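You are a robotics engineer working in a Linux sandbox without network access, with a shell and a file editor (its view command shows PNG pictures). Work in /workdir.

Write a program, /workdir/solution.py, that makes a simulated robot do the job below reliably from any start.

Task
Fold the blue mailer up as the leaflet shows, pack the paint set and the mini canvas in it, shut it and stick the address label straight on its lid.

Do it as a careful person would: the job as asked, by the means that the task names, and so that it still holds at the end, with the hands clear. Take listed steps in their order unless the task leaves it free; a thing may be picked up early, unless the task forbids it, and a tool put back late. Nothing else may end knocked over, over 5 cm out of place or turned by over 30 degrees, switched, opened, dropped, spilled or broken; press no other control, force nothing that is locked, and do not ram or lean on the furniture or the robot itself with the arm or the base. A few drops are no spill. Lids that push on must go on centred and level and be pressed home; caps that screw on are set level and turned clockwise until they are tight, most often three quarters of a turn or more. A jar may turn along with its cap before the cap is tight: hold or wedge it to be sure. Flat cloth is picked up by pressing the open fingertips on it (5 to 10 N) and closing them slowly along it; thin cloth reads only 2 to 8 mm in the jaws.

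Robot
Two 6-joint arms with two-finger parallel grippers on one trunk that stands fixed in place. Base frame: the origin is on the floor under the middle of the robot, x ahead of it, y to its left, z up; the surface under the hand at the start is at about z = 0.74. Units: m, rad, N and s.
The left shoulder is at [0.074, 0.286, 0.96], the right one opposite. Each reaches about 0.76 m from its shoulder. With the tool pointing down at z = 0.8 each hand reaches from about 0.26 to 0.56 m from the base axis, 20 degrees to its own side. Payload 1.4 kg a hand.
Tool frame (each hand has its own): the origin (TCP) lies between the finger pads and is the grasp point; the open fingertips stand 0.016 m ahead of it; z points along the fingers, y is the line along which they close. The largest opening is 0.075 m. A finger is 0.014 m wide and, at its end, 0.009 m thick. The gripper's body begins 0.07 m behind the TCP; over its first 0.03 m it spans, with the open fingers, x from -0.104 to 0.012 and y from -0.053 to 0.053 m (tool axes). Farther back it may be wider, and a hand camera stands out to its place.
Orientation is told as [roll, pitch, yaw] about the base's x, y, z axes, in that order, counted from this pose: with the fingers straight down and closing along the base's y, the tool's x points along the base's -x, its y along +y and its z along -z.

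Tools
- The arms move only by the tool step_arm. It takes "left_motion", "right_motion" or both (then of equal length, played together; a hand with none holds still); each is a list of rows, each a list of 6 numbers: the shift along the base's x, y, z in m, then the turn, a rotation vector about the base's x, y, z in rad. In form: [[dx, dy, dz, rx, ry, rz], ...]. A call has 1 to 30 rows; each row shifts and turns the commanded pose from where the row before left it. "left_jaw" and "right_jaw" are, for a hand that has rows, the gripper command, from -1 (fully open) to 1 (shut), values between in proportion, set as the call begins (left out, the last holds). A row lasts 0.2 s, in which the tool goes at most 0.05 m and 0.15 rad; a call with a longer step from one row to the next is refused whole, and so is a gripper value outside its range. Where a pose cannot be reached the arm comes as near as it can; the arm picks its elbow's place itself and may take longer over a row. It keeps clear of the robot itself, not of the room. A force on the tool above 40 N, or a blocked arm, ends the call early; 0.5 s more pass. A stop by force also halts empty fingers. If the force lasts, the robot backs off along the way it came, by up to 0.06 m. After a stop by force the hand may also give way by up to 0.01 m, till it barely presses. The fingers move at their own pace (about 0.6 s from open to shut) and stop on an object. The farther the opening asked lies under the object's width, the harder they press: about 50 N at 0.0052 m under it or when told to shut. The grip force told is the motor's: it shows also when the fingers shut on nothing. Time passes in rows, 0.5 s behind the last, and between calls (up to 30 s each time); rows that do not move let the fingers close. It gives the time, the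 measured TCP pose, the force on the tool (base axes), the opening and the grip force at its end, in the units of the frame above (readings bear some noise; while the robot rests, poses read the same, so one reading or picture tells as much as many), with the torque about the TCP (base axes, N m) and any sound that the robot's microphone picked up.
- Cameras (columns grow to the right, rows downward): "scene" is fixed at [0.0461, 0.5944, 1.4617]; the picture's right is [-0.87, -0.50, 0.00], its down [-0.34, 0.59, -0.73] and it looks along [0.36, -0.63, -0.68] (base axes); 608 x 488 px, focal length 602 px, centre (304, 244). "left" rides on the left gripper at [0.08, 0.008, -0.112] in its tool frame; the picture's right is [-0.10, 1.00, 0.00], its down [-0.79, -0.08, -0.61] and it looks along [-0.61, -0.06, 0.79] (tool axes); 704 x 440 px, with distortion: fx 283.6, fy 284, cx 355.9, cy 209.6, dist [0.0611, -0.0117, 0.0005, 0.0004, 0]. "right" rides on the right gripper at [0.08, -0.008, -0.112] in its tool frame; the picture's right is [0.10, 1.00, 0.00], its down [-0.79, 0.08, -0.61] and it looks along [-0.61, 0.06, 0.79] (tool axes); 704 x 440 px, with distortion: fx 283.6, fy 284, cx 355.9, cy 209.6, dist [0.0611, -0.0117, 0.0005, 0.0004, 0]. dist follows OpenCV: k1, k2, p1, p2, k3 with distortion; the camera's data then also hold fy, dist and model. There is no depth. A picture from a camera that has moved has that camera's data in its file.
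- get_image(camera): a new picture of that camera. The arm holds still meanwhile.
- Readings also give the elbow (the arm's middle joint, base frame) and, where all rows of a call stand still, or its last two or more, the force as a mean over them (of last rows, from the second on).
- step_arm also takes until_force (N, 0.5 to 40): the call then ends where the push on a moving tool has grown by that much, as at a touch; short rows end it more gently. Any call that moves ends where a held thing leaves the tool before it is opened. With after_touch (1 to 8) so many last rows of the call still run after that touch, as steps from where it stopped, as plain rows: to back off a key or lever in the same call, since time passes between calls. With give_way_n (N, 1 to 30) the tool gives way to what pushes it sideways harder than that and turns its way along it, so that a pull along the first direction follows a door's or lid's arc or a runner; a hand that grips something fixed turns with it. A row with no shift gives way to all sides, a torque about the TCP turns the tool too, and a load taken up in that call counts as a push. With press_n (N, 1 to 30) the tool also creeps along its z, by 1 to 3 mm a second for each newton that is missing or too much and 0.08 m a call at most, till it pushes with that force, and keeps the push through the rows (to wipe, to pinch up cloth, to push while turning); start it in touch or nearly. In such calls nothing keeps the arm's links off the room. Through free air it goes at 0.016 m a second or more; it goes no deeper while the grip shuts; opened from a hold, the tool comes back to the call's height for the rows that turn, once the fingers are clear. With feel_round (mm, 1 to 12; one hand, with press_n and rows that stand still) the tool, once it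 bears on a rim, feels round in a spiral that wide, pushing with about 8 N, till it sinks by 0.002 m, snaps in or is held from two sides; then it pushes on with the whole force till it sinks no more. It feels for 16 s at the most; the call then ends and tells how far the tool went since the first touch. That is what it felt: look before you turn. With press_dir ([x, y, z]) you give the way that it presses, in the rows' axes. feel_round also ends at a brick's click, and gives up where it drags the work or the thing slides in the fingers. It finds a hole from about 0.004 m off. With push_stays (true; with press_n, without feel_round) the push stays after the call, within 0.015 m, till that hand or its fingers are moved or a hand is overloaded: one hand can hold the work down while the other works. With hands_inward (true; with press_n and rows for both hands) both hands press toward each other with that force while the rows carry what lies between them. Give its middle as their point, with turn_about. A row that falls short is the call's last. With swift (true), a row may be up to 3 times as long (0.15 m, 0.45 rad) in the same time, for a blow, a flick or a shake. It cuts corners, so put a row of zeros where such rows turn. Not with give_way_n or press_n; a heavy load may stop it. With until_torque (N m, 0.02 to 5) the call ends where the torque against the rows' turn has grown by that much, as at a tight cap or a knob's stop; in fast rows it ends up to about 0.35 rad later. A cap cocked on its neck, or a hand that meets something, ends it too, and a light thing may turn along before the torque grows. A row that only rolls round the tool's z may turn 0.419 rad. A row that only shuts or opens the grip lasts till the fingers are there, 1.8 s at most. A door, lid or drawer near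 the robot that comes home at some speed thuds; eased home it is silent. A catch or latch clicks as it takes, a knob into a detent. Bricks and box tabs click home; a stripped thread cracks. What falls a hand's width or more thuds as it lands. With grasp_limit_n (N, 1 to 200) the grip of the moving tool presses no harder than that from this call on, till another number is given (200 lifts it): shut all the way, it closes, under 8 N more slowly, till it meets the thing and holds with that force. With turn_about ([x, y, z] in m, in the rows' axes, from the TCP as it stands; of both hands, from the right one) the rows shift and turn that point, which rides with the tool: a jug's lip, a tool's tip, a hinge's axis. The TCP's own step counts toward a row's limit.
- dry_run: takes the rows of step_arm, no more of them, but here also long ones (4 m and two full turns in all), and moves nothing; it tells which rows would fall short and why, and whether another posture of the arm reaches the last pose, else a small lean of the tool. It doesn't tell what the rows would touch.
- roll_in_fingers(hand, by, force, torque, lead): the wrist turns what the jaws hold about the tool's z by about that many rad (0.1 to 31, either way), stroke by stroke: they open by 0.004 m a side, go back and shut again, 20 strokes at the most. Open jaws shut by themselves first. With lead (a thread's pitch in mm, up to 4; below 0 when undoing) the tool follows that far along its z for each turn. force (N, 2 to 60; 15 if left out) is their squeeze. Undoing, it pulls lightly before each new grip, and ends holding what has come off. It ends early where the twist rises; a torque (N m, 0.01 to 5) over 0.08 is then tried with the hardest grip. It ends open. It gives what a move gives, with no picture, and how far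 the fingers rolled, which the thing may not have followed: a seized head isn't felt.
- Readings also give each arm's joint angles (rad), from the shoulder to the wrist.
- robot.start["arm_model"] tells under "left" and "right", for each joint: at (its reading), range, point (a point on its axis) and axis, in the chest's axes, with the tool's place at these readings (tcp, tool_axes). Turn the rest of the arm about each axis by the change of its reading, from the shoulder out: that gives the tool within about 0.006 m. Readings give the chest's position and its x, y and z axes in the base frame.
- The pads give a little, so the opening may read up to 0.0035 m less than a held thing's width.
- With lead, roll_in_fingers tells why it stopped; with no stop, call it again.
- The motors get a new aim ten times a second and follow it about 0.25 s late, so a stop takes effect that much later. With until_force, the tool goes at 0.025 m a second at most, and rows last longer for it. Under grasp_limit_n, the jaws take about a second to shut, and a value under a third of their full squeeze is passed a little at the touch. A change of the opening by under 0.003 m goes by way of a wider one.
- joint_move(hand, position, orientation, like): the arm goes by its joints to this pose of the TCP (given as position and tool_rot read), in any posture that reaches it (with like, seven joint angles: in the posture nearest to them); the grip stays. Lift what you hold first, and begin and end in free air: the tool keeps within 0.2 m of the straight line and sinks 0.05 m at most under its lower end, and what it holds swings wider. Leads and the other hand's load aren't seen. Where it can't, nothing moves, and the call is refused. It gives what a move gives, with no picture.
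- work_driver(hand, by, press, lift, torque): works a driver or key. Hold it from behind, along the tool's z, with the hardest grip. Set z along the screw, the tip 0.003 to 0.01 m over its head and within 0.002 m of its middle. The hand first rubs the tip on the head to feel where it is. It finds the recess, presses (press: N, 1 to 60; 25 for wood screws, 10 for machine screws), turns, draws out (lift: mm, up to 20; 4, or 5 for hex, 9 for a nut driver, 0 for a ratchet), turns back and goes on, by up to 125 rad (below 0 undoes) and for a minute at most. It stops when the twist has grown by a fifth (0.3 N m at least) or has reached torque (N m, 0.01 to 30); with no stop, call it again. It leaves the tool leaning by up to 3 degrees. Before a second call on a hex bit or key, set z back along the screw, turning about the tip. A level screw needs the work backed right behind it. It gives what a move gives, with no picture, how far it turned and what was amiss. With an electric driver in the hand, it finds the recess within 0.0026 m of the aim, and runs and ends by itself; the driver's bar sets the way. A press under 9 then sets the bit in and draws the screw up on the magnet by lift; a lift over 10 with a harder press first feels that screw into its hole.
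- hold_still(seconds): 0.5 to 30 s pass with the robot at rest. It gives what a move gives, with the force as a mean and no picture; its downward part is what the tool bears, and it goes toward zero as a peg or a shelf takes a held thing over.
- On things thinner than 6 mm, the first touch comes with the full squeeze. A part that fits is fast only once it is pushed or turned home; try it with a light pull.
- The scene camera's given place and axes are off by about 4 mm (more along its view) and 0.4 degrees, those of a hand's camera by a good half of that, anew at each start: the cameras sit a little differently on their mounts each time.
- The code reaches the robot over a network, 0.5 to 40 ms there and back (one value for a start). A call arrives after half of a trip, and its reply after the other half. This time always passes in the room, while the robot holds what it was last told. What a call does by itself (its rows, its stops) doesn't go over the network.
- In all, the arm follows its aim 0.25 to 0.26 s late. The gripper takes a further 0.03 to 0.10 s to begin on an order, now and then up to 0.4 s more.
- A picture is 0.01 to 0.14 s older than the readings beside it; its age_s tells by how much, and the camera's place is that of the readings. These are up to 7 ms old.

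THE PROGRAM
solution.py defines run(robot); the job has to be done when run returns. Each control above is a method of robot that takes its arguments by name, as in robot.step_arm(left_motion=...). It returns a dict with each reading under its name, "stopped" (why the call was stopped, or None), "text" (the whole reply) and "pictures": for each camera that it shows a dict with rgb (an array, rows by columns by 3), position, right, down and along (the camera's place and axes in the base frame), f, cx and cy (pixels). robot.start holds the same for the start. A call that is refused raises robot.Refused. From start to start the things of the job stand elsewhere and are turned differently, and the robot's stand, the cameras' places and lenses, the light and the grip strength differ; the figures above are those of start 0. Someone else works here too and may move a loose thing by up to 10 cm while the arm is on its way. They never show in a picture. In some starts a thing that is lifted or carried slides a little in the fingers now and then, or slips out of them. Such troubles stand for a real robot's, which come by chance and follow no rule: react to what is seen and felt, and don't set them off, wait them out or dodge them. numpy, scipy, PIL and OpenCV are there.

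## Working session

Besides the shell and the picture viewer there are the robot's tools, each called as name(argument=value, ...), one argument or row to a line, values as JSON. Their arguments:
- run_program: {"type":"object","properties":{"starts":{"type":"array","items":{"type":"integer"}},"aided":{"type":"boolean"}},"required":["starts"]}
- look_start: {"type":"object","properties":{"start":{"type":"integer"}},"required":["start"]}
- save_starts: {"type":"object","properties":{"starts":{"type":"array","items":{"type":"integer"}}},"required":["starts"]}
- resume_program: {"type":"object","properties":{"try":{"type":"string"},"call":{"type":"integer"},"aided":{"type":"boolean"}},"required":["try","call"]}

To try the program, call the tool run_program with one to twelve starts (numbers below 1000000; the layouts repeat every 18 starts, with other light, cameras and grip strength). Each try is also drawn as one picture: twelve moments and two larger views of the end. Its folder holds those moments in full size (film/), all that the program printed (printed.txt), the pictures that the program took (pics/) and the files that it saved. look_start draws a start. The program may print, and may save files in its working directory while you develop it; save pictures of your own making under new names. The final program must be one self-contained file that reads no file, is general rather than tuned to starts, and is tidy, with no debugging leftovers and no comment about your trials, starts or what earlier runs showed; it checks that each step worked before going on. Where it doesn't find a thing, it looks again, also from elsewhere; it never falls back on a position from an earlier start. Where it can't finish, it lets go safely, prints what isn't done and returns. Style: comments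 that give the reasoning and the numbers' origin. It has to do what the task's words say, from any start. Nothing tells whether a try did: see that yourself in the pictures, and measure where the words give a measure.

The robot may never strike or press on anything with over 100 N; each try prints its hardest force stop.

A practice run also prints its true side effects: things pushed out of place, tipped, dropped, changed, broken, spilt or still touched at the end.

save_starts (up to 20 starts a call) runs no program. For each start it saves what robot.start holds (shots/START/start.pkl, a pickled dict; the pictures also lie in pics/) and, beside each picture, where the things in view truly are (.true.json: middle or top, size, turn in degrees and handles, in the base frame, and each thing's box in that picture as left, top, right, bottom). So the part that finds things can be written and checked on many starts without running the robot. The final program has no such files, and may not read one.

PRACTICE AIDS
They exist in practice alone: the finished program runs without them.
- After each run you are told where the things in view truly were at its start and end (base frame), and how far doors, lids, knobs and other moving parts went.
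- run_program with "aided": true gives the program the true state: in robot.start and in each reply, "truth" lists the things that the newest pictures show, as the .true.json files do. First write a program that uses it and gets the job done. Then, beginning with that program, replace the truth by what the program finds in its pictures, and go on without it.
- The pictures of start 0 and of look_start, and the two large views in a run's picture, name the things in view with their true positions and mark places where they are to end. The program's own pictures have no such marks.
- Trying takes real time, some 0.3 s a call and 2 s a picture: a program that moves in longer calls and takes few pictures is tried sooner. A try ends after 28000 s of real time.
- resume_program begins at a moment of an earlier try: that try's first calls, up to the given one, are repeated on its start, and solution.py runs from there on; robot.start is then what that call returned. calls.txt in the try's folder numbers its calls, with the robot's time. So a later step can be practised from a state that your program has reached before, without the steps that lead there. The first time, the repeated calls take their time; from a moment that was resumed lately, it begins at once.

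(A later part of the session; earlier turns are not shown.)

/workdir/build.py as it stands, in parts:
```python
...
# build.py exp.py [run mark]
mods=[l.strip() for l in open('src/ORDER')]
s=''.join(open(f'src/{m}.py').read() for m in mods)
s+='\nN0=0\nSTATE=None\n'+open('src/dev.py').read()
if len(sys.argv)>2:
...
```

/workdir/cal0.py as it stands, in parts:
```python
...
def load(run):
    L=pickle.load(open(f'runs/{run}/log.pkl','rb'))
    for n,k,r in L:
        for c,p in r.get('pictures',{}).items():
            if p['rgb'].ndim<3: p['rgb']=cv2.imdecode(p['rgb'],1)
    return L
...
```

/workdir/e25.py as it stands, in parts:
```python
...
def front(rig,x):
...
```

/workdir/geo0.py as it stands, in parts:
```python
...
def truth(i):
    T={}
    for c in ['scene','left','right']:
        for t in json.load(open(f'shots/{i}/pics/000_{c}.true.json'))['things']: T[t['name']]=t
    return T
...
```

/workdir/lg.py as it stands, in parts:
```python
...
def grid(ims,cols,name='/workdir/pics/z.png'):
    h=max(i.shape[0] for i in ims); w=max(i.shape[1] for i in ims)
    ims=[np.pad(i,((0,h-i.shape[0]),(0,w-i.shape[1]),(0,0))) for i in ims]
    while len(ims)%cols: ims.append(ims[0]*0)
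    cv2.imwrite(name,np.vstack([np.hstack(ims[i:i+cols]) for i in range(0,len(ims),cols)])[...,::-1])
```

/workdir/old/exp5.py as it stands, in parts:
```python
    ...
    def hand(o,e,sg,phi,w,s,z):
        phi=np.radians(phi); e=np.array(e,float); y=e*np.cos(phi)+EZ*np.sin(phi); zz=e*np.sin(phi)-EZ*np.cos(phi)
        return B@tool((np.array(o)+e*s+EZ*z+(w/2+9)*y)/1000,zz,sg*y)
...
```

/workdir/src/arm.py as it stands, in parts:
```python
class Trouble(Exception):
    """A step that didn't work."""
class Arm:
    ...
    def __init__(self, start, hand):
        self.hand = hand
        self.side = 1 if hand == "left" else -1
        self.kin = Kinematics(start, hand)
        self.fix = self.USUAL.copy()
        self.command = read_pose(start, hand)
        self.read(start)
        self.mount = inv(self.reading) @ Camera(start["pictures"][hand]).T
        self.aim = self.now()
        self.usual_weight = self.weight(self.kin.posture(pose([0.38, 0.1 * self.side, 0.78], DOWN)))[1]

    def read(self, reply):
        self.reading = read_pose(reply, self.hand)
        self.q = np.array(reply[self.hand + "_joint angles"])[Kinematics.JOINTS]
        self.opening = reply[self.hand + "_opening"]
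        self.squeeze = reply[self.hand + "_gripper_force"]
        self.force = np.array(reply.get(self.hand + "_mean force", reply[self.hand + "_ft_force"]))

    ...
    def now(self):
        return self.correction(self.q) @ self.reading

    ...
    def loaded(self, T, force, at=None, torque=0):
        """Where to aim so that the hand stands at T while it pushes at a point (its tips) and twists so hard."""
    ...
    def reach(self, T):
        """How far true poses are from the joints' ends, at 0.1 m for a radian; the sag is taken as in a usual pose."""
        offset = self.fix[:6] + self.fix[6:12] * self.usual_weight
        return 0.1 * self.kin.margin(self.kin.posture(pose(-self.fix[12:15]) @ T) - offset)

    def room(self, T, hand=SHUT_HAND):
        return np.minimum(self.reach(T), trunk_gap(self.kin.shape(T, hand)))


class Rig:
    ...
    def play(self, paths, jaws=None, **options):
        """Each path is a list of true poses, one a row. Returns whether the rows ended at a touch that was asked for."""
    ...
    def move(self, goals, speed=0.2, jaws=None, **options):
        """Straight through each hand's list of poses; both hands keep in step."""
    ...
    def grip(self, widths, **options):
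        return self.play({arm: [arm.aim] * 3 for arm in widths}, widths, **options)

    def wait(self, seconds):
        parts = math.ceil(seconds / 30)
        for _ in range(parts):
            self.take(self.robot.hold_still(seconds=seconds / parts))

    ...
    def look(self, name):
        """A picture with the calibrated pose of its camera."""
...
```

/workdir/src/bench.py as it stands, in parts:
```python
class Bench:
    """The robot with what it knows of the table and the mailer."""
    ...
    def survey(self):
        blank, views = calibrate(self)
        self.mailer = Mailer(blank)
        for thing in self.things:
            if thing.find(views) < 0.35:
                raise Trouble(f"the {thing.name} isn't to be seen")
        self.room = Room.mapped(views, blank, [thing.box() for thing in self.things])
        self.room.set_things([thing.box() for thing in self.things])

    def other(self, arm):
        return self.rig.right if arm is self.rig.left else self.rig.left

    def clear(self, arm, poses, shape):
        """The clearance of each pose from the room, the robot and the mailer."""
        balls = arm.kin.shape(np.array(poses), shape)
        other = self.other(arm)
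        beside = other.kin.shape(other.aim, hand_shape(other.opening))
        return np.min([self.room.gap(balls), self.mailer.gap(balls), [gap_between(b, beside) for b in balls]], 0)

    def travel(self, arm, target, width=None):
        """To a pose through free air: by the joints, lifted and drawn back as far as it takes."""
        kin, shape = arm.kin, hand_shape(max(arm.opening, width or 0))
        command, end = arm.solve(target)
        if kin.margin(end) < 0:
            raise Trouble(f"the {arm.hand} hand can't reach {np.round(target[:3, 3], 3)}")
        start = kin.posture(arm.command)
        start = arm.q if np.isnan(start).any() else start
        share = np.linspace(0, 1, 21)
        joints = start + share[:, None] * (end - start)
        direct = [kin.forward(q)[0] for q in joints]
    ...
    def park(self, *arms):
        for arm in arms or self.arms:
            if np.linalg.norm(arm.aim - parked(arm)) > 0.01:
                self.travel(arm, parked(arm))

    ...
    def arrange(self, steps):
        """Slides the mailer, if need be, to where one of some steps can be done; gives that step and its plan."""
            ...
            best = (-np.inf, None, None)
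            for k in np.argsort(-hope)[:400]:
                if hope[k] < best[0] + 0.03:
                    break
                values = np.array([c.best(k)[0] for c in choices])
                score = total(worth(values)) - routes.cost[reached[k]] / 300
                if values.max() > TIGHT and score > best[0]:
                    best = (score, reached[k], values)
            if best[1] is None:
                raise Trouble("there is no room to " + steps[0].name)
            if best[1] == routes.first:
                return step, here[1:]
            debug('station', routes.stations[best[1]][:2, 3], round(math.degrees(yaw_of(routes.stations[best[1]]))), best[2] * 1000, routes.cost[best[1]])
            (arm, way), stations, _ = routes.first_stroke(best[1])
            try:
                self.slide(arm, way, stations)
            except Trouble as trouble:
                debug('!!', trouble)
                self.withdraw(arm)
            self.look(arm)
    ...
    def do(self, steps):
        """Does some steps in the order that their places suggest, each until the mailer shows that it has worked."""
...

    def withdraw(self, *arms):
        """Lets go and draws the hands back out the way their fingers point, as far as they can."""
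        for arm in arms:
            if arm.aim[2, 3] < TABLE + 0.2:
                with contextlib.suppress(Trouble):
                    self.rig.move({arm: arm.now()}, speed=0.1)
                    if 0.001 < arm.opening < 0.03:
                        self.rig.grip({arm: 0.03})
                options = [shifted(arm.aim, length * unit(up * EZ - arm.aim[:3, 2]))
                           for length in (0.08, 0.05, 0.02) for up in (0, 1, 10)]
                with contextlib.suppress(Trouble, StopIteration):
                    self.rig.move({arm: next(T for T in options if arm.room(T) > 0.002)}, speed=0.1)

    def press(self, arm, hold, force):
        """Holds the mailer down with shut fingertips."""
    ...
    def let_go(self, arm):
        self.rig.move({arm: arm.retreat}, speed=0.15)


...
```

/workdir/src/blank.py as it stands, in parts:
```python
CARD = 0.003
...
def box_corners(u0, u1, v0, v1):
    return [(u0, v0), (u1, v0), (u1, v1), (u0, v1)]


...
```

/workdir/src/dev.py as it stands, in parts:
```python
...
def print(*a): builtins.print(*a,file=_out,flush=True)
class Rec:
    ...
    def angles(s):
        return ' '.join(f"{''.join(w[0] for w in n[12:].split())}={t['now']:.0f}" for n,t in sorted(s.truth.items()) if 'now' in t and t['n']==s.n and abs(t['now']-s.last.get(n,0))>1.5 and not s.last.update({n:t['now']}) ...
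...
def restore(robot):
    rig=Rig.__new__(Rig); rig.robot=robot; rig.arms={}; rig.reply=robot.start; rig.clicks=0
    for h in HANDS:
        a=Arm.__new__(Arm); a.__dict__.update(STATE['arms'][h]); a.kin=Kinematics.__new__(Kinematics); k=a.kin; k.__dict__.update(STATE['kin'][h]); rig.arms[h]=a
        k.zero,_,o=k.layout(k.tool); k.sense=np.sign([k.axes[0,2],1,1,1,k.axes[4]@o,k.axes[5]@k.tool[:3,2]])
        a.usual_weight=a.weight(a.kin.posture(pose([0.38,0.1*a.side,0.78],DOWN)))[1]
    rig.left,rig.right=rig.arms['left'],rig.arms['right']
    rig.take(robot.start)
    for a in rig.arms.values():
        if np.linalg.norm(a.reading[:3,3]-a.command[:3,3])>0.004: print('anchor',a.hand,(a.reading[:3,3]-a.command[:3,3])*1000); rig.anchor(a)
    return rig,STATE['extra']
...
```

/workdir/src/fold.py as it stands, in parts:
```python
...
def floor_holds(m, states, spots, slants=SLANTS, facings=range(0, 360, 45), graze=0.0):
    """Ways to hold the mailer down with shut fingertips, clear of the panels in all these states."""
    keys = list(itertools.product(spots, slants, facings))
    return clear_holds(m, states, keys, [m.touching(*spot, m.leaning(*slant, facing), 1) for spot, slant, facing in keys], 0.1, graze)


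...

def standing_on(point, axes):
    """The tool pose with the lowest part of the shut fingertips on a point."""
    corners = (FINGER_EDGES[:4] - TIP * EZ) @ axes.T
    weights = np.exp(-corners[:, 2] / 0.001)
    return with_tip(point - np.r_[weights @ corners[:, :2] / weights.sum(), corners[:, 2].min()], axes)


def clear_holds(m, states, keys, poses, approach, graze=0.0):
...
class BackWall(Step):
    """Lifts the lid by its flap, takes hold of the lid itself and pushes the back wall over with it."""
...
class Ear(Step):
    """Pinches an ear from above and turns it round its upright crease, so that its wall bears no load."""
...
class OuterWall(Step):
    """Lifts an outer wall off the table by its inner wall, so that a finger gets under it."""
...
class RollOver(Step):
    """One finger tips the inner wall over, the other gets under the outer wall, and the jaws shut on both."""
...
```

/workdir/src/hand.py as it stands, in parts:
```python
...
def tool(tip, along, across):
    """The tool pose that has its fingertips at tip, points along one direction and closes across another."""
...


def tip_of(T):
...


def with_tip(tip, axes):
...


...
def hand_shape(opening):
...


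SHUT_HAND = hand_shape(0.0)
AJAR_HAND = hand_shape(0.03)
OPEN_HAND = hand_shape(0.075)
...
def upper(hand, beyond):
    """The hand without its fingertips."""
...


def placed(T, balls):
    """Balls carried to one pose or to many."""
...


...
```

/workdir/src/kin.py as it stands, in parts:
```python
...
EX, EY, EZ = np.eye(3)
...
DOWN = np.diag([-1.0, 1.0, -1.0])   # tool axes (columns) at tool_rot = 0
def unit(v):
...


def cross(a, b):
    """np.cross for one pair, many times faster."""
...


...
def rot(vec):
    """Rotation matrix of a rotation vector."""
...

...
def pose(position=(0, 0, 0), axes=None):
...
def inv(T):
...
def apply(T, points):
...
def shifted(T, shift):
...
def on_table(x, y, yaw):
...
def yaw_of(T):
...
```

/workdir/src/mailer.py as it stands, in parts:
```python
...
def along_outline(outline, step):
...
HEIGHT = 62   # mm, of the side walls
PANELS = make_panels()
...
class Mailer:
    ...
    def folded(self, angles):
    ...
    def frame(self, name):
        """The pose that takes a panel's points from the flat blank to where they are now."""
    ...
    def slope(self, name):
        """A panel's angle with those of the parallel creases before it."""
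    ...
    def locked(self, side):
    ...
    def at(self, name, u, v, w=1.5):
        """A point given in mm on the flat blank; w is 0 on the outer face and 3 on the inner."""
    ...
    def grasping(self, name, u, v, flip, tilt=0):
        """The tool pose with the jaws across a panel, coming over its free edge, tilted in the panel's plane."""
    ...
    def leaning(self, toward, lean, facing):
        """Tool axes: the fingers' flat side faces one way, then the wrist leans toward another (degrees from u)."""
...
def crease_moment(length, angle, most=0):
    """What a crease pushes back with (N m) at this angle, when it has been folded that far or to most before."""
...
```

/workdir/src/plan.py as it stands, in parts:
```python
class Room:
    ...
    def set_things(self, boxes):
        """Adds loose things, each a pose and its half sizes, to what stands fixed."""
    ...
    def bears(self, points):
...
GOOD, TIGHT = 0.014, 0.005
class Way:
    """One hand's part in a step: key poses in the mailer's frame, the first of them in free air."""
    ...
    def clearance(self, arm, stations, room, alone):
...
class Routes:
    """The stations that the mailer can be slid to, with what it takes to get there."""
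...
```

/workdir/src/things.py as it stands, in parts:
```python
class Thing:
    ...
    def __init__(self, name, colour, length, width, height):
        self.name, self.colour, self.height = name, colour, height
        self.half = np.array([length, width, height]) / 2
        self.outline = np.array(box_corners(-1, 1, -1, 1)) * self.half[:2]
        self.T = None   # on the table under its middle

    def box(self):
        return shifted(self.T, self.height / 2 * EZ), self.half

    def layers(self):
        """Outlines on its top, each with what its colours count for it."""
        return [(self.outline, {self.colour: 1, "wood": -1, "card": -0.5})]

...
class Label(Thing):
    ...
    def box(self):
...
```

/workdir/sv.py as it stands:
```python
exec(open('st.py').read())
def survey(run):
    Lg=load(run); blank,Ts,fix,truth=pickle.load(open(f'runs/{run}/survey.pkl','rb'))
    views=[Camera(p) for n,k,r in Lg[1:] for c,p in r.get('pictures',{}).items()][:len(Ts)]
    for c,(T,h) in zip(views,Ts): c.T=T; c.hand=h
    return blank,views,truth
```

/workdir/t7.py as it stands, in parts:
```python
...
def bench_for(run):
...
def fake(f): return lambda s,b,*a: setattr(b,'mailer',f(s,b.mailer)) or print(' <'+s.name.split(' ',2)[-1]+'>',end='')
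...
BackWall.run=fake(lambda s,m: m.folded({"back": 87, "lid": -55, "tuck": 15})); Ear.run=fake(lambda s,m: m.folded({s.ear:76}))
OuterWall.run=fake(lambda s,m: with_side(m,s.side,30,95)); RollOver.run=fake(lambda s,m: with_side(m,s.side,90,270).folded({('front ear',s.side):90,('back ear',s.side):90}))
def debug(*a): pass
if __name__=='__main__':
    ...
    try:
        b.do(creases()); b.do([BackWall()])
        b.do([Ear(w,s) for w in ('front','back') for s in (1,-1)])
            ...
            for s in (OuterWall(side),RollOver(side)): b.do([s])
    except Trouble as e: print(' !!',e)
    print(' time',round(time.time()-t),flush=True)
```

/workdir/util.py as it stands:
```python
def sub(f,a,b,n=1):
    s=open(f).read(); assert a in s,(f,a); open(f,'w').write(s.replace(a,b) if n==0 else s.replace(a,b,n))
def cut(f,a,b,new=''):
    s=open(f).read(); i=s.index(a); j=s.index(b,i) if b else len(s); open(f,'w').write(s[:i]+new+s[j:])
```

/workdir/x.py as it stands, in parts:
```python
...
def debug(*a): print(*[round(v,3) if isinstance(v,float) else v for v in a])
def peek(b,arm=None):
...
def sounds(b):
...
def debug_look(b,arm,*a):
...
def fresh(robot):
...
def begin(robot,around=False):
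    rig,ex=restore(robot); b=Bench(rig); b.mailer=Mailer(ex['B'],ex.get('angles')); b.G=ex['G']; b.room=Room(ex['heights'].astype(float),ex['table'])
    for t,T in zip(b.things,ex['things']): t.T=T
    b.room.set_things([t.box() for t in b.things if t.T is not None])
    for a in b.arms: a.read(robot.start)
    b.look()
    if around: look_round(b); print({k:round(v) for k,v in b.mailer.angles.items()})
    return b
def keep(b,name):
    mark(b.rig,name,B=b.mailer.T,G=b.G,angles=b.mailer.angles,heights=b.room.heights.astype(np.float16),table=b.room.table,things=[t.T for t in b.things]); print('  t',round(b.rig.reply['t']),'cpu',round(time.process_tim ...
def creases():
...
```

```bash
cd /workdir && cat > src/pack.py <<'E'


class BendTuck(Step):
    """Pinches the tuck flap again and bends it forward, while it keeps the lid down."""
    name = "bend the tuck flap"
    BEND = [(-75, 75), (-92, 110), (-92, 128)]   # lid, tuck flap
    LET_GO = (-66, 82)

    def done(self, m, tries):
        return m.angles["tuck"] > 58

    def states(self, m):
        return [m, m.folded({"lid": self.BEND[0][0], "tuck": 40}), m.folded({"lid": self.BEND[-1][0], "tuck": 90})]

    def holds(self, m):
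        slants = [(0, 0)] + list(itertools.product(range(180, 361, 30), (10, 20)))
        return floor_holds(m, [m], [("floor", u, -22) for u in (-35, 0, 35)], slants, (0, 180)) + rim_holds(m, [m], (-35,))

    def pinching(self, m, lid, tuck, u, flip, tilt):
        return m.folded({"lid": lid, "tuck": tuck}).grasping("tuck", u, 217, flip, tilt)

    def ways(self, m):
        ways = []
        for how in itertools.product((-25, 25), (1, -1), (0, -15, 15)):
            # The jaws come over the flap nearly upright, and turn it that far as they shut.
            keys = [(m.angles["lid"], max(m.angles["tuck"], 75 - m.slope("lid")))] + self.BEND + [self.LET_GO]
            poses = [self.pinching(m, *key, *how) for key in keys]
            gap = min(m.folded({"lid": lid}).gap(placed(T, upper(SHUT_HAND, 0.01)), ["tuck"]) for T, (lid, _) in zip(poses, keys))
            if gap > 0.004:
                poses = [poses[0] @ pose([0, 0, -0.06])] + poses + [poses[-1] @ pose([0, 0, -0.06])]
                ways.append(Way(poses, AJAR_HAND, how, max(0, 0.01 - gap) + 1e-4 * abs(how[2])))
        return ways

    def run(self, bench, arm, way, holder, hold):
        rig, m, poses = bench.rig, bench.mailer, list(bench.mailer.T @ way.poses)
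        bench.press(holder, hold, 18)
        bench.travel(arm, poses[0], 0.07)
        rig.move({arm: poses[1]}, speed=0.1)
        rig.play({arm: [arm.aim] * 6}, {arm: 0}, grasp_limit_n=200)
        if not 0.001 < arm.opening < 0.007:
            raise Trouble("the jaws missed the tuck flap")
        lid, tuck = self.BEND[-1]
        bent, twist = m.folded({"lid": lid}), crease_moment(0.147, tuck - 15)
        last = arm.loaded(poses[-3], 1.5 * twist / 0.095 * bent.way("lid", 0, 0, -1), bent.at("lid", way.how[0], 203),
                          twist * m.T[:3, 0])
        rig.move({arm: poses[2:-3] + [last]}, speed=0.08)
        rig.wait(10)
        debug_look(bench, arm, "tuck")
        rig.move({arm: poses[-2]}, speed=0.08)
        rig.grip({arm: 0.03})
        rig.move({arm: poses[-1]}, speed=0.15)
        bench.let_go(holder)
        bench.look(arm)


class Pack(Step):
    """Lays a thing lengthwise into the middle of the box, on what is there already."""

    def __init__(self, bench, thing, level):
        self.bench, self.thing, self.name = bench, thing, f"pack the {thing.name}"
        # A little toward the back wall, for the tuck flap comes down inside the front.
        self.place = pose([0, 0.003, CARD + level])

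    def done(self, m, tries):
        return self.thing.packed

    def ways(self, m):
        ways = []
        for (arm, tilt), (gap, _) in self.bench.grasps_on(self.thing).items():
            for flip in (1, -1):
                G = self.place @ self.thing.grasp(flip, tilt)
                poses = np.array([shifted(G, 0.075 * EZ), shifted(G, 0.03 * EZ), G])
                shape = hand_shape(2 * self.thing.half[1] + 0.008)
                inside = m.gap(placed(poses, upper(shape, 0.01))).min()
                if inside > 0.002:
                    ways.append(Way(poses, shape, (flip, tilt), max(0, GOOD - gap) / 2 + 1e-4 * abs(tilt), only=arm))
        return ways

    def run(self, bench, arm, way, *_):
        bench.carry(self.thing, arm, *way.how, bench.mailer.T @ self.place, 0.075)
        bench.look(arm)


class Shut(Step):
    """One finger brings the lid over; with the other it pinches the tuck flap in and takes it past the front wall."""
    name = "shut the lid"
    ON_LID, ON_FLAP = 35, 26   # mm from the flap's crease
    # The lid's slope and the flap's angle. From 107 degrees on, the flap's edge passes inside the front wall.
    TUCK = [(136, 95), (138, 110), (138, 122), (148, 122), (159, 118)]

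    def done(self, m, tries):
        return m.slope("lid") > 174

    def closing(self, m, slope, tuck=None):
        return m.folded({"lid": slope - m.angles["back"], "tuck": m.angles["tuck"] if tuck is None else tuck})

    def states(self, m):
        return [m] + [self.closing(m, slope) for slope in (90, 135)] + [self.closing(m, 180, 90)]

    def holds(self, m):
        return rim_holds(m, self.states(m), (-25, 0, 25))

    def jaws(self, m, u, flip, tilt, slope, tuck=None, lean=None, width=0.075):
        """The hand's pose and opening with the rear finger on the lid; with no lean given, the other is on the flap."""
        m = self.closing(m, slope, tuck)
        tip = m.at("lid", u, 203 - self.ON_LID, 0)
        if lean is None:
            chord = tip - m.at("tuck", u, 203 + self.ON_FLAP, 0)
            back, width = unit(chord), np.linalg.norm(chord)
        else:
            back = m.T[:3, :3] @ rot(-math.radians(lean) * EX) @ EY
            # While the lid hangs back, it is its free end that the finger touches.
            tip = tip + max(0, (m.at("lid", u, 204.5, 0) - tip) @ back) * back
        up = cross(m.T[:3, 0], back)
        return tool(tip - back * width / 2, -rot(math.radians(tilt) * back) @ up, flip * back), width

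    def stroke(self, m, *how):
        rest = m.slope("lid")
        keys = [(slope, None, 22) for slope in np.linspace(min(rest - 8, 120), 134, 6)] + [(135, None)] + self.TUCK
        stroke = [self.jaws(m, *how, *key) for key in keys]
        return stroke + [self.jaws(m, *how, *key) for key in [(160, None, 2, stroke[-1][1]), (160, None, 2), (180, None, 0)]]

    def ways(self, m):
        ways = []
        for how in itertools.product((-25, 25), (1, -1), (0, -15, 15)):
            poses = [T for T, _ in self.stroke(m, *how)]
            poses = [poses[0] @ pose([0, 0, -0.07])] + [poses[k] for k in (0, 3, 5, 6, 9, 11, -1)]
            ways.append(Way(poses + [shifted(poses[-1], 0.05 * EZ)], OPEN_HAND, how, 1e-4 * abs(how[2])))
        return ways

    def run(self, bench, arm, way, holder, hold):
        rig, m = bench.rig, bench.mailer
        stroke = self.stroke(m, *way.how)
        bench.press(holder, hold, 16)
        bench.travel(arm, m.T @ way.poses[0], 0.075)
        rig.move({arm: [T for T, _ in stroke[:6]]}, speed=0.08)
        debug_look(bench, arm, "over")
        for T, width in stroke[6:-1]:
            rig.move({arm: T}, speed=0.06, jaws={arm: width}, grasp_limit_n=40)
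            debug_look(bench, arm, "tuck", round(width * 1000))
        for force in (0, 10, 20):
            rig.move({arm: arm.loaded(stroke[-1][0], -force * EZ, m.at("floor", way.how[0], 49 - 95 + self.ON_LID, HEIGHT))}, speed=0.05)
            debug_look(bench, arm, "home", force)
        rig.move({arm: m.T @ way.poses[-1]}, speed=0.1)
        bench.let_go(holder)
        bench.look(arm)
E
python3 - <<'E'
exec(open('util.py').read())
open('src/ORDER','a').write('pack\n') if open('src/ORDER').read().endswith('\n') else open('src/ORDER','a').write('\npack\n')
f='src/fold.py'
sub(f,'def standing_on(point, axes):','''def rim_holds(m, states, places):
    """The same on the outer edge of either side wall, clear of the lid as it comes down between them."""
    keys = [((side, v), (90 - side * (90 + turn), lean), facing) for side, v, turn, lean, facing
            in itertools.product((1, -1), places, (-35, 0, 35), (15, 28), range(0, 360, 45))]
    return clear_holds(m, states, keys, [with_tip(m.at("floor", side * 89, v, HEIGHT), m.leaning(*slant, facing))
                                         for (side, v), slant, facing in keys], 0.05, 0.002)


def standing_on(point, axes):''')
f='src/things.py'
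sub(f,'''        self.T = None   # on the table under its middle
''','''        self.T = None   # on the table under its middle
        self.packed = self.moved_aside = False
''')
sub(f,'''    def layers(self):
        """Outlines on its top''','''    def grasp(self, flip, tilt):
        """The tool pose across its width, in its own frame; the fingertips stay 4 mm above what it lies on."""
        axes = rot((flip < 0) * np.pi * EZ) @ DOWN @ rot(math.radians(tilt) * EY)
        return with_tip([0, 0, 0.004 + 0.006 * abs(math.sin(math.radians(tilt)))], axes)

    def layers(self):
        """Outlines on its top''')
f='src/arm.py'
sub(f,'''        self.aim = self.now()
        self.usual''','''        self.aim = self.now()
        self.load = np.zeros((0, 4))   # balls round what the hand carries, in tool axes
        self.usual''')
sub('src/dev.py',"        a.usual_weight=","        a.load=np.zeros((0,4)); a.usual_weight=")
f='src/bench.py'
sub(f,"kin, shape = arm.kin, hand_shape(max(arm.opening, width or 0))","kin, shape = arm.kin, np.vstack([hand_shape(max(arm.opening, width or 0)), arm.load])")
sub(f,'''        self.room.set_things([thing.box() for thing in self.things])

''','''        self.note_things()

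    def note_things(self, without=None):
        self.room.set_things([thing.box() for thing in self.things if thing is not without and not thing.packed])

''')
sub(f,'''    def withdraw(self''','''    def grasps_on(self, thing):
        """For each arm and tilt of the hand with which a thing can be picked up: the clearance and the grasp."""
        self.note_things(without=thing)
        found = {}
        for arm, tilt, flip in itertools.product(self.arms, (0, -12, 12, -24, 24, -36, 36), (1, -1)):
            G = thing.T @ thing.grasp(flip, tilt)
            way = Way([shifted(G, 0.075 * EZ), G], hand_shape(2 * thing.half[1] + 0.02), None)
            gap = min(way.clearance(arm, np.eye(4)[None], self.room, True)[0],
                      self.mailer.gap(placed(way.poses, upper(way.shape, 0.006))).min() + 0.004)
            if gap > found.get((arm, tilt), (TIGHT,))[0]:
                found[arm, tilt] = (gap, G)
        self.note_things()
        return found

    def carry(self, thing, arm, flip, tilt, goal, lift):
        """Picks a thing up and sets it down at goal, coming down from lift above it."""
        rig, width = self.rig, 2 * thing.half[1]
        _, G = self.grasps_on(thing).get((arm, tilt), (0, None))
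        if G is None:
            raise Trouble(f"the {thing.name} can't be got at")
        self.travel(arm, shifted(G, 0.075 * EZ), min(0.075, width + 0.024))
        before = thing.T
        self.find_again(thing, arm)
        change = inv(before) @ thing.T
        change = change @ pose(axes=rot(np.pi * (change[0, 0] < 0) * EZ))
        if np.linalg.norm(change[:3, 3]) > 0.015 or abs(yaw_of(change)) > 0.15:
            raise Trouble(f"the {thing.name} has been moved")
        G = before @ change @ inv(before) @ G
        rig.move({arm: [shifted(G, 0.04 * EZ), G]}, speed=0.1)
        rig.play({arm: [arm.aim] * 5}, {arm: 0}, grasp_limit_n=30)
        held = lambda: abs(arm.opening - width + 0.001) < 0.004
        try:
            if held():
                rig.move({arm: shifted(G, 0.075 * EZ)}, speed=0.12)
            if held():
                arm.load = placed(inv(G) @ thing.T, np.pad(np.vstack([thing.outline, thing.outline / 2]), ((0, 0), (0, 2))))
                self.note_things(without=thing)
                G = goal @ thing.grasp(flip, tilt)
                self.travel(arm, shifted(G, lift * EZ))
            if held():
                rig.move({arm: [shifted(G, 0.015 * EZ)]}, speed=0.1)
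                rig.move({arm: G}, speed=0.04)
            if not held():
                raise Trouble(f"the {thing.name} isn't in the hand")
            rig.grip({arm: width + 0.008})
            rig.move({arm: shifted(G, lift * EZ)}, speed=0.12)
            thing.T = goal
        finally:
            arm.load = arm.load[:0]
            self.find_again(thing, arm)

    def move_aside(self, thing):
        """Carries a thing that is in the way to the edge of where the hands reach."""
        thing.moved_aside = True
        for _ in range(3):
            grasps = self.grasps_on(thing)
            self.note_things(without=thing)
            places = np.array([on_table(x, y, yaw) for x, y, yaw in itertools.product(
                np.arange(0.22, 0.56, 0.02), np.arange(-0.6, 0.6, 0.02), np.radians(np.arange(0, 180, 30)))])
            rim = np.pad(np.vstack([thing.outline * 1.3, thing.outline * [0, 1.8]]), ((0, 0), (0, 2)))
            spots = placed(places, rim)
            free = np.minimum(self.room.gap(spots, "card"), self.mailer.gap(spots) - 0.03)
            places = places[self.room.bears(spots) & (free > 0.02)]
            # The mailer is worked on midway between the shoulders.
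            far = np.minimum(np.abs(places[:, 1, 3] + 0.05), 0.42) - 0.1 * np.linalg.norm(places[:, :2, 3] - thing.T[:2, 3], axis=1)
            best = (-np.inf,)
            for ((arm, tilt), (gap, _)), flip in itertools.product(grasps.items(), (1, -1)):
                G = thing.grasp(flip, tilt)
                gaps = Way([shifted(G, 0.075 * EZ), G], OPEN_HAND, None).clearance(arm, places, self.room, True)
                worth = np.where(gaps > GOOD, far + 5 * min(gap, GOOD) + np.minimum(gaps, 0.03) - 5e-4 * abs(tilt), -np.inf)
                if len(worth) and worth.max() > best[0]:
                    best = (worth.max(), arm, flip, tilt, places[worth.argmax()])
            self.note_things()
            if len(best) == 1:
                return
            debug('aside', thing.name, thing.T[:2, 3], best[1].hand, best[2:4], best[4][:2, 3])
            try:
                self.park(self.other(best[1]))
                return self.carry(thing, *best[1:], 0.075)
            except Trouble as trouble:
                debug('!!', trouble)
                self.withdraw(best[1])

    def make_room(self, within):
        """Moves the thing aside that is nearest to the mailer, if any is within some distance."""
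        gaps = {thing: self.mailer.gap(placed(thing.T, np.pad(along_outline(thing.outline, 0.01), ((0, 0), (0, 1)))))
                for thing in self.goods if not thing.moved_aside and not thing.packed}
        near = [thing for thing in sorted(gaps, key=gaps.get) if gaps[thing] < within]
        for thing in near[:1]:
            self.move_aside(thing)
        return bool(near)

    def withdraw(self''')
sub(f,'''            if best[1] is None:
                raise''','''            if best[1] is None:
                if self.make_room(0.25):
                    continue
                raise''')
open('x.py','a').write('''def true_find(b,thing,arm):
    peek(b,arm); r=b.rig.robot; t=[v for n,v in r.truth.items() if thing.name in n and 'centre' in v][0]
    T=b.G@on_table(*t['centre'][:2],np.radians(t['yaw'])); p=apply(inv(b.mailer.T),T[:3,3])
    if t['size'][0]<t['size'][1]: T=T@pose(axes=rot(np.pi/2*EZ))
    thing.packed=bool(abs(p[0])<0.06 and abs(p[1])<0.04); thing.T=T; b.note_things()
    debug('   find',thing.name,t['centre'],t['yaw'],t['tilt'],t['n']==r.n,'packed'*thing.packed,p*1000)
Bench.find_again=true_find
''')
sub('x.py',"    b.room.set_things([t.box() for t in b.things if t.T is not None])","    for t,p in zip(b.things,ex.get('packed',[0]*3)): t.packed=p\n    b.note_things()")
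sub('x.py',"things=[t.T for t in b.things])","things=[t.T for t in b.things],packed=[t.packed for t in b.things])")
E
python3 - <<'E'
import json
for t in json.load(open('/workdir/shots/11/pics/000_scene.true.json')) if 0 else []: print(t)
import glob; f=glob.glob('/workdir/shots/11/**/*scene*.true.json',recursive=True)[0]; d=json.load(open(f))
for t in (d if isinstance(d,list) else d.get('things',d)):
    if 'now' not in t: print(t)
E
```

```text
{'name': 'blue mailer', 'centre': [0.225, -0.173, 0.741], 'size': [0.176, 0.098, 0.003], 'yaw': -91.0, 'tilt': 0, 'foot_top_z': [0.74, 0.743], 'box': [298, 279, 374, 365]}
{'name': 'paint set', 'centre': [0.339, -0.382, 0.749], 'size': [0.11, 0.038, 0.018], 'yaw': -135.0, 'tilt': 0, 'foot_top_z': [0.74, 0.758]}
{'name': 'blue mailer inside', 'top': [0.229, -0.174, 0.743], 'size': [0.132, 0.071], 'yaw': -91.0}
{'name': 'mini canvas', 'centre': [0.452, -0.282, 0.75], 'size': [0.076, 0.051, 0.017], 'yaw': 59.0, 'tilt': 2, 'foot_top_z': [0.74, 0.76], 'box': [427, 287, 453, 321]}
{'name': 'address label', 'centre': [0.352, 0.23, 0.815], 'size': [0.054, 0.07, 0.0], 'yaw': -88.0, 'tilt': 0, 'foot_top_z': [0.815, 0.816], 'box': [268, 133, 300, 155]}
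```

```bash
cd /workdir && cat > t8.py <<'E'
exec(open('t7.py').read().split("if __name__")[0]); import json
def pinch(psi,tau,flip,roll=0):
    z=rot(math.radians(psi)*EZ)@rot(-math.radians(tau)*EX)@EY
    up=rot(-math.radians(tau if psi==0 else tau*math.cos(math.radians(psi))+roll)*EX)@EZ
    return tool([0,-0.025,0.075],z,flip*up)
for s in range(18):
    d=json.load(open(glob.glob(f'shots/{s}/**/*scene*.true.json',recursive=True)[0])); d=d if isinstance(d,list) else d['things']
    t=[x for f in glob.glob(f'shots/{s}/**/*.true.json',recursive=True) for x in (lambda d: d if isinstance(d,list) else d['things'])(json.load(open(f))) if x['name']=='address label']
    if not t: print(s,'none'); continue
    t=t[0]; T=on_table(*t['centre'][:2],np.radians(t['yaw']))
    out=[]
    for arm in (L,R):
      for psi in (0,-30,30,-60,60):
        ok=[]
        for tau in (10,20,30,40,50,60):
          for flip in (1,-1):
            G=T@pinch(psi,tau,flip); P=np.array([G,G@pose([0,0,-0.035]),shifted(G,0.05*EZ)])
            if arm.room(P,AJAR_HAND).min()>0.008: ok.append(f'{tau}{"+" if flip>0 else "-"}')
        if ok: out.append(f'{arm.hand[0]}{psi}:'+','.join(ok))
    print(s,t['centre'][:2],t['yaw'],' '.join(out))
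E
python3 t8.py
```

```text
0 [0.452, 0.339] -77.0 l0:30+,40+,40-,50+,50-,60+,60- l-30:20-,30+,30-,40+,40-,50+,50-,60+,60- l30:10+,20+,30+,40+,50+,50-,60+,60- l-60:10-,20-,30-,40-,50-,60- l60:10+,20+,30+,40+,50+,60+ r30:10+,10-,20+,20-,30+ r60:10+,10-,20+,20-,30-
1 [0.458, 0.213] -119.0 l0:20-,30+,30-,40+,40-,50+,50-,60+,60- l-30:10-,20-,30-,40-,50-,60- l30:30+,30-,40+,40-,50+,50-,60+,60- l-60:30-,40-,50-,60- l60:10+,20+,30+,40+,50+,50-,60+,60- r60:10+,20+,20-,30-,40-
2 [0.471, 0.217] -59.0 l0:10+,20+,30+,40+,50+,60+ l-30:20+,30+,30-,40+,50+,60+ l30:20+,30+,40+,50+,60+ l-60:20-,30+,30-,40+,40-,50+,50-,60+,60- r0:10+,20+,20-,30+,30-,40+,40-,50+,50-,60+ r-30:10+,10- r30:10+,10-,20+,20-,30+,30-,40+,40-,50+,50-,60+ r60:10+,10-,20+,20-,30+,30-,40+,40-,50-
3 [0.406, 0.266] -107.0 l0:40-,50+,50-,60+,60- l-30:10-,20-,30-,40-,50-,60+,60- l30:30+,40+,50+,50-,60+,60- l-60:20-,30-,40-,50-,60- l60:10+,20+,30+,40+,50+,60+,60- r60:10+,20+,20-,30-,40-
4 [0.465, 0.283] -108.0 l0:20-,30+,30-,40+,40-,50+,50-,60+,60- l-30:10-,20-,30-,40-,50-,60- l30:30+,30-,40+,40-,50+,50-,60+,60- l-60:20-,30-,40-,50-,60- l60:10+,20+,30+,40+,50+,50-,60+,60- r30:10+ r60:10+,10-,20+,20-,30+,30-
5 [0.399, 0.395] -87.0 l0:40-,50+,50-,60+,60- l-30:20-,30-,40-,50-,60- l30:30+,40+,50+,50-,60+,60- l-60:20-,30-,40-,50-,60- l60:10+,20+,30+,40+,50+,60+,60- r60:10+,20+
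6 [0.437, 0.217] -102.0 l0:40+,40-,50+,50-,60+,60- l-30:20-,30+,30-,40+,40-,50+,50-,60+,60- l30:20+,30+,30-,40+,40-,50+,50-,60+,60- l-60:10-,20-,30-,40-,50-,60- l60:10+,20+,30+,40+,50+,60+ r30:20-,30-,40- r60:10+,20+,20-,30+,30-,40+,40-,50-
7 [0.53, 0.19] -84.0 l0:20+,20-,30+,30-,40+,40-,50+,50-,60+,60- l-30:20+,20-,30+,30-,40+,40-,50+,50-,60+,60- l30:10+,20+,30+,40+,50+,60+ l-60:10-,20+,20-,30+,30-,40+,40-,50+,50-,60+,60- l60:40+,50+,60+ r0:10+,10-,20- r30:10+,10-,20+,20-,30+,30-,40- r60:10+,10-,20+,20-,30+,30-,40+,40-,50+,50-
8 [0.511, 0.295] -74.0 l0:20+,30+,30-,40+,40-,50+,50-,60+,60- l-30:20-,30+,30-,40+,40-,50+,50-,60+,60- l30:10+,20+,30+,40+,50+,60+ l-60:10-,20-,30-,40-,50+,50-,60+,60- l60:30+,40+,50+,60+ r0:10+,20+ r30:10+,10-,20+,20-,30+,30-,40+ r60:10+,10-,20-,30-
9 [0.453, 0.245] -90.0 l0:30+,40+,40-,50+,50-,60+,60- l-30:20-,30+,30-,40+,40-,50+,50-,60+,60- l30:10+,20+,30+,40+,50+,50-,60+,60- l-60:10-,20-,30-,40-,50-,60+,60- l60:10+,20+,30+,40+,50+,60+ r30:10+,20+,20-,30-,40- r60:10+,10-,20+,20-,30+,30-,40+,40-,50+,50-
10 [0.353, 0.245] -90.0 l0:60+,60- l-30:50-,60+,60- l30:30+,40+,50+,60+ l-60:20-,30-,40-,50-,60+,60- l60:20+,30+,40+,50+,60+ r30:40-,50- r60:20+,30+,30-,40+,40-,50-,60-
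11 [0.352, 0.23] -88.0 l0:50+,60+,60- l-30:60+,60- l30:30+,40+,50+,60+ l-60:20-,30-,40-,50-,60+,60- l60:20+,30+,40+,50+,60+ r30:40-,50- r60:20+,30+,30-,40+,40-,50-,60-
12 [0.543, 0.231] -91.0 l0:20+,20-,30+,30-,40+,40-,50+,50-,60+,60- l-30:20+,20-,30+,30-,40+,40-,50+,50-,60+,60- l30:10+,20+,20-,30+,30-,40+,40-,50+,50-,60+,60- l-60:10-,20-,30-,40-,50-,60+,60- l60:10+,20+,30+,40+,50+,60+ r0:10+ r30:10+,10-,20+,20-,30- r60:10+,10-,20+,20-,30+,30-,40+,40-
13 [0.313, 0.354] -83.0 l-30:50-,60- l30:50+,60+ l-60:30-,40-,50-,60- l60:30+,40+,50+,60+ r60:30+,40+
14 [0.404, 0.236] -128.0 l0:20-,30-,40-,50-,60- l-30:10-,20-,30-,40-,50-,60- l30:50+,50-,60+,60- l-60:40-,50-,60- l60:20+,30+,40+,40-,50+,50-,60+,60- r60:20-,30-
15 [0.283, 0.324] -66.0 l30:60+ l-60:60- l60:30+,40+,50+,60+ r60:30+,40+,50+,60+
16 [0.376, 0.307] -63.0 l0:30+,40+,50+,60+ l-30:50+,60+,60- l30:20+,30+,40+,50+,60+ l-60:20-,30-,40-,50+,50-,60+,60- l60:30+,40+,50+,60+ r30:20+,20-,30+,30-,40+,40- r60:10+,10-,20+,20-,30+,30-,40+,40-,50-
17 [0.276, 0.237] -84.0 l-60:60- l60:30+,40+,50+,60+ r60:30+,40+,60-
```

```bash
cd /workdir && cat >> x.py <<'E'
def watch(b,arm,point,prefer,dist=0.13):
    opts=[]
    for az,el,roll in itertools.product(range(0,360,20),(15,30,45,60),range(0,360,45)):
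        z=rot(math.radians(az)*EZ)@rot(math.radians(el)*EY)@EX
        T=tool(point-dist*z,z,rot(math.radians(roll)*z)@cross(EZ,z)); opts.append((-(z@unit(prefer))-0.1*T[2,0],len(opts),T))
    for _,_,T in sorted(opts):
        if arm.room(T)>0.012 and arm.kin.shape(T,OPEN_HAND)[:,2].min()>0.78 and b.clear(arm,[T],OPEN_HAND)[0]>0.03:
            try: b.travel(arm,T,0.075); return True
            except Trouble as e: print(e)
def label_note(b,arm,*a):
    r=b.rig.robot
    for c in ('left','right'): b.rig.look(c)
    t=r.truth.get('address label'); debug('  ',*a,tip_of(arm.now())*1000,arm.force.round(),round(arm.opening*1000,1),{k:v for k,v in t.items() if k not in('name','box')},[(n,v['centre'],v['yaw']) for n,v in r.truth.items() if 'feeder' in n or 'printer' in n],sounds(b),b.rig.reply.get('stopped'))
E
cat > e48.py <<'E'
def pinch(psi,beta,flip,y=-0.024):
    R=rot(-math.radians(beta)*EX)
    edge=np.array([0,-0.014,0.075])
    return tool(edge+R@[0,y+0.014,0],R@rot(math.radians(psi)*EZ)@EY,flip*R@EZ)
def label_test(b,beta):
    rig=b.rig; L,R=rig.left,rig.right; T=b.label.T
    watch(b,R,apply(T,[0,-0.02,0.075]),-T[:3,0])
    G=T@pinch(0,beta,1); b.note_things(without=b.label)
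    b.travel(L,G@pose([0,0,-0.04]),0.04); label_note(b,L,'before')
    rig.move({L:G},speed=0.05); label_note(b,L,'at')
    rig.play({L:[L.aim]*6},{L:0},grasp_limit_n=20); label_note(b,L,'shut')
    out=-T[:3,1]
    for k,d in enumerate([0.005*out+0.015*EZ,-0.005*out+0.04*EZ,-0.01*out+0.07*EZ,0.0*out+0.1*EZ]):
        rig.move({L:shifted(G,d)},speed=0.04); label_note(b,L,'lift',k)
    b.note_things(); keep(b,'l')
    b.park(R)
    spot=b.mailer.at('floor',0,0,3); A=pinch(0,45,1); opts=[]
    for yaw in range(0,360,30):
        P=pose(spot-0.075*EZ,rot(math.radians(yaw)*EZ)@T[:3,:3]); opts.append((min(0.02,L.room(P@A),L.room(shifted(P@A,0.09*EZ)))-1e-5*min(yaw,360-yaw),yaw,P))
    P=max(opts)[2]; print('place',spot,np.degrees(yaw_of(P)))
    b.travel(L,shifted(P@A,0.09*EZ)); watch(b,R,spot+0.02*EZ,-P[:3,0]); label_note(b,L,'above')
    for h,back in ((0.05,0),(0.035,0),(0.02,0.006),(0.008,0.01),(0.002,0.012)):
        rig.move({L:shifted(P@A,h*EZ+(0.022-back)*P[:3,1]*1)},speed=0.04); label_note(b,L,'down',h)
    rig.grip({L:0.02}); label_note(b,L,'open')
    rig.move({L:shifted(L.aim,-0.03*P[:3,1])},speed=0.03); label_note(b,L,'back')
    rig.move({L:shifted(L.aim,0.08*EZ)},speed=0.05); label_note(b,L,'up')
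def whole(b):
    while b.make_room(0.03): pass
    b.do(creases()); keep(b,'b')
    b.do([BackWall()]); keep(b,'c')
    b.do([Ear(w,s) for w in ('front','back') for s in (1,-1)]); keep(b,'d')
    for side in (1,-1):
        b.do([OuterWall(side)]); keep(b,'e%d'%side)
        step,plan=b.arrange([RollOver(side)]); print(plan[0].hand,plan[1].how); step.run(b,*plan); keep(b,'f%d'%side)
        if not b.mailer.locked(side): return
    b.do([BendTuck()]); keep(b,'g')
    b.do([Pack(b,b.goods[0],0)]); b.do([Pack(b,b.goods[1],0.018)]); keep(b,'h')
    step,plan=b.arrange([Shut()]); print(plan[0].hand,plan[1].how,plan[3].how); step.run(b,*plan); keep(b,'i')
def main(robot):
    b=fresh(robot); keep(b,'a')
    c=robot.truth['address label']['centre']
    if abs(c[0]-0.465)+abs(c[1]-0.283)<0.01: return label_test(b,30)
    if abs(c[0]-0.399)+abs(c[1]-0.395)<0.01: return label_test(b,50)
    whole(b)
E
python3 - <<'E'
exec(open('/workdir/util.py').read())
sub('/workdir/t7.py',"def debug(*a): pass","""BendTuck.run=fake(lambda s,m: m.folded({'tuck':80,'lid':-58})); Shut.run=fake(lambda s,m: m.folded({'tuck':90,'lid':90}))
def pk(s,b,arm,way,*a): s.thing.packed=True; b.note_things(); print(' <',s.name,arm.hand,way.how,'>',end='')
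Pack.run=pk
def carry(b,thing,arm,flip,tilt,goal,lift): print(' aside',thing.name,thing.T[:2,3],goal[:2,3],arm.hand,tilt,end=''); thing.T=goal; b.note_things()
Bench.carry=carry
def debug(*a): pass""")
sub('/workdir/t7.py',"        b.do(creases());","        while b.make_room(0.03): pass\n        b.do(creases());")
sub('/workdir/t7.py',"    except Trouble as e:","        for s in (BendTuck(),Pack(b,b.goods[0],0),Pack(b,b.goods[1],0.018),Shut()): b.do([s])\n    except Trouble as e:")
sub('/workdir/t7.py',"('back ear',s.side):90}","('back ear',s.side):90,'front':90,'back':90}")
E
(python3 t7.py 073_start2 074_start8 074_start10 074_start15 074_start4 073_start5 > /tmp/a.txt 2>&1 &  python3 t7.py 074_start0 074_start1 073_start11 074_start14 073_start12 >/tmp/b.txt 2>&1; wait); cat /tmp/a.txt /tmp/b.txt | sed 's/ flap>/>/g; s/ in>/>/g; s/slide/s/g'
```

```text
 073_start2 <top> <top> s r ('inner', 1) 9 <front> <tuck> s r ('inner', 1) 7 <wing> <wing> <back wall> <back ear> s r front 8 <back ear> <front ear> <front ear> s r ('inner', -1) 3 <side wall> s r ('inner', -1) 2 <side wall over> <side wall> <side wall over> <tuck> < pack the paint set right (1, -24) > !! there is no room to pack the canvas
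 time 15

 074_start8 <top> <top> s r ('inner', 1) 7 s l ('inner', 1) 14 <tuck> <wing> <wing> <front> <back wall> s l ('inner', 1) 5 <back ear> <back ear> <front ear> <front ear> <side wall> <side wall over> <side wall> <side wall over> <tuck> < pack the paint set right (1, -24) > aside canvas [ 0.32 -0.24] [ 0.54 -0.44] right -12 !! there is no room to pack the canvas
 time 15

 074_start10 <top> s r ('inner', -1) 9 <tuck> <top> s r ('inner', -1) 15 <front> <wing> <wing> <back wall> s r ('inner', -1) 6 <back ear> <back ear> <front ear> <front ear> <side wall> s r ('inner', -1) 3 <side wall over> <side wall> <side wall over> <tuck> < pack the paint set right (1, -24) > !! there is no room to pack the canvas
 time 16

 074_start15 <front> s r front 11 <tuck> <top> <wing> s l ('wing', 1) 13 <wing> s r ('wing', -1) 9 <top> s r ('wing', -1) 9 <back wall> s l front 9 <back ear> <back ear> <front ear> <front ear> s l front 5 <side wall> <side wall over> s r ('inner', -1) 3 <side wall> <side wall over> <tuck> aside paint set [ 0.23 -0.21] [ 0.48 -0.42] right 12 < pack the paint set right (1, -24) > aside canvas [ 0.36 -0.31] [ 0.46 -0.42] right 0 !! there is no room to pack the canvas
 time 25

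 074_start4 <top> <tuck> s r ('inner', 1) 7 <wing> s r ('wing', 1) 14 <front> <top> <wing> s r ('wing', -1) 3 <back wall> <front ear> s l front 16 <back ear> <back ear> <front ear> s r ('inner', -1) 3 <side wall> s r ('inner', -1) 2 <side wall over> <side wall> <side wall over> <tuck> < pack the paint set right (1, -24) > aside canvas [ 0.46 -0.3 ] [ 0.52 -0.44] right 12 !! there is no room to pack the canvas
 time 19

 073_start5 aside canvas [ 0.44 -0.15] [ 0.56 -0.36] right -12 <top> <top> s r ('inner', 1) 10 s l ('inner', 1) 5 <front> <tuck> <wing> <wing> <back wall> s l ('inner', 1) 7 <back ear> <back ear> <front ear> <front ear> <side wall> s r ('inner', -1) 3 <side wall over> s r ('inner', -1) 3 <side wall> <side wall over> <tuck> < pack the paint set right (1, -24) > !! there is no room to pack the canvas
 time 15

 074_start0 aside paint set [ 0.38 -0.27] [ 0.5  -0.46] right 0 <top> <top> s r ('inner', 1) 7 <front> <tuck> s l ('inner', 1) 10 <wing> <wing> <back wall> <back ear> s l ('inner', 1) 6 <back ear> <front ear> <front ear> s r ('inner', -1) 4 <side wall> s r ('inner', -1) 3 <side wall over> <side wall> <side wall over> <tuck> < pack the paint set right (1, -24) > !! there is no room to pack the canvas
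 time 21

 074_start1 aside paint set [ 0.56 -0.3 ] [ 0.52 -0.48] right 0 <top> s r ('inner', 1) 3 <front> s r ('inner', 1) 9 <tuck> <top> s r front 16 <wing> <wing> <back wall> <back ear> s l ('inner', 1) 7 <back ear> <front ear> <front ear> s r ('inner', -1) 5 <side wall> s r ('inner', -1) 2 <side wall over> <side wall> <side wall over> <tuck> < pack the paint set right (1, -24) > !! there is no room to pack the canvas
 time 20

 073_start11 aside canvas [ 0.45 -0.28] [ 0.44 -0.48] right -12 aside paint set [ 0.33 -0.38] [ 0.34 -0.44] right 0 <tuck> !! there is no room to crease the front flap
 time 3

 074_start14 aside canvas [ 0.24 -0.45] [ 0.42 -0.54] right -36 <tuck> aside paint set [ 0.48 -0.44] [ 0.5  -0.48] right 0 !! there is no room to crease the front flap
 time 4

 073_start12 aside paint set [ 0.43 -0.34] [ 0.46 -0.48] right 0 <top> <wing> s r ('wing', -1) 7 <wing> s l ('wing', -1) 8 <top> <tuck> <front> <back wall> s r front 9 <back ear> <back ear> <front ear> <front ear> <side wall> <side wall over> <side wall> s r ('outer', 1) 4 <side wall over> <tuck> < pack the paint set right (1, -24) > !! there is no room to pack the canvas
 time 19
```

```bash
cd /workdir && python3 - <<'E'
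exec(open('/workdir/util.py').read())
sub('src/pack.py','''        # A little toward the back wall, for the tuck flap comes down inside the front.
        self.place = pose([0, 0.003, CARD + level])''','''        self.place = pose([0, 0.001, CARD + level])''')
sub('src/pack.py','if inside > 0.002:','if inside > -0.001:   # the box gives way to a finger that grazes it')
E
cat > t8.py <<'E'
exec(open('t7.py').read().split("if __name__")[0])
def top(b,routes=None):
    r=b.room; img=np.full((*r.SHAPE,3),255,np.uint8); img[~r.table]=200; img[r.heights>0]=(255-np.clip(r.heights[r.heights>0]*900,40,255))[:,None]*[0,1,0]
    img=cv2.resize(img,None,fx=3,fy=3,interpolation=0); px=lambda P:((P[...,:2]-r.CORNER[:2])/r.CELL*3+1)[...,::-1].astype(np.int32)
    for n in PANELS: cv2.polylines(img,[px(apply(b.mailer.frame(n),np.pad(PANELS[n][3],((0,0),(0,1)))))],True,(0,0,255))
    for t in b.things:
        T,h=t.box(); cv2.polylines(img,[px(apply(T,np.pad(np.array(box_corners(-1,1,-1,1))*h[:2],((0,0),(0,1)))))],True,(255,0,0))
    if routes:
        for p in px(routes.stations[np.isfinite(routes.cost)][:,:3,3]): img[p[1],p[0]]=0
    return img[::-1,::-1].copy()
ims=[]
for run in ('073_start11','074_start14'):
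    b=bench_for(run)
    try:
        while b.make_room(0.03): pass
        b.do(creases())
    except Trouble as e: print(e)
    r=Routes(b); print(len(r.stations),np.isfinite(r.cost).sum(),[(a.hand,w.how,round(w.clearance(a,b.mailer.T[None],b.room,True)[0]*1000)) for a,w in r.grasps],r.gap[r.first]); ims.append(top(b,r))
grid(ims,2)
E
python3 t8.py
```

```text
 aside canvas [ 0.45 -0.28] [ 0.44 -0.48] right -12 aside paint set [ 0.33 -0.38] [ 0.34 -0.44] right 0 <tuck flap>there is no room to crease the front flap
7565 1 [('left', ('tuck', 0, 1, 0), -100), ('left', ('tuck', 0, 1, -20), -100), ('left', ('tuck', 0, 1, 20), -100), ('left', ('tuck', 0, -1, 0), -100), ('left', ('tuck', 0, -1, -20), -100), ('left', ('tuck', 0, -1, 20), -100), ('right', ('tuck', 0, 1, 0), -100), ('right', ('tuck', 0, 1, -20), -12), ('right', ('tuck', 0, 1, 20), -100), ('right', ('tuck', 0, -1, 0), -20), ('right', ('tuck', 0, -1, -20), 1), ('right', ('tuck', 0, -1, 20), -100)] 0.017500000074505806
 aside canvas [ 0.24 -0.45] [ 0.42 -0.54] right -36 <tuck flap> aside paint set [ 0.48 -0.44] [ 0.5  -0.48] right 0there is no room to crease the front flap
8463 1 [('left', ('tuck', 0, 1, 0), -100), ('left', ('tuck', 0, 1, -20), -100), ('left', ('tuck', 0, 1, 20), -100), ('left', ('tuck', 0, -1, 0), -100), ('left', ('tuck', 0, -1, -20), -100), ('left', ('tuck', 0, -1, 20), -100), ('right', ('tuck', 0, 1, 0), -100), ('right', ('tuck', 0, 1, -20), -19), ('right', ('tuck', 0, 1, 20), -100), ('right', ('tuck', 0, -1, 0), -27), ('right', ('tuck', 0, -1, -20), -4), ('right', ('tuck', 0, -1, 20), -100)] 0.052935805171728134
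```

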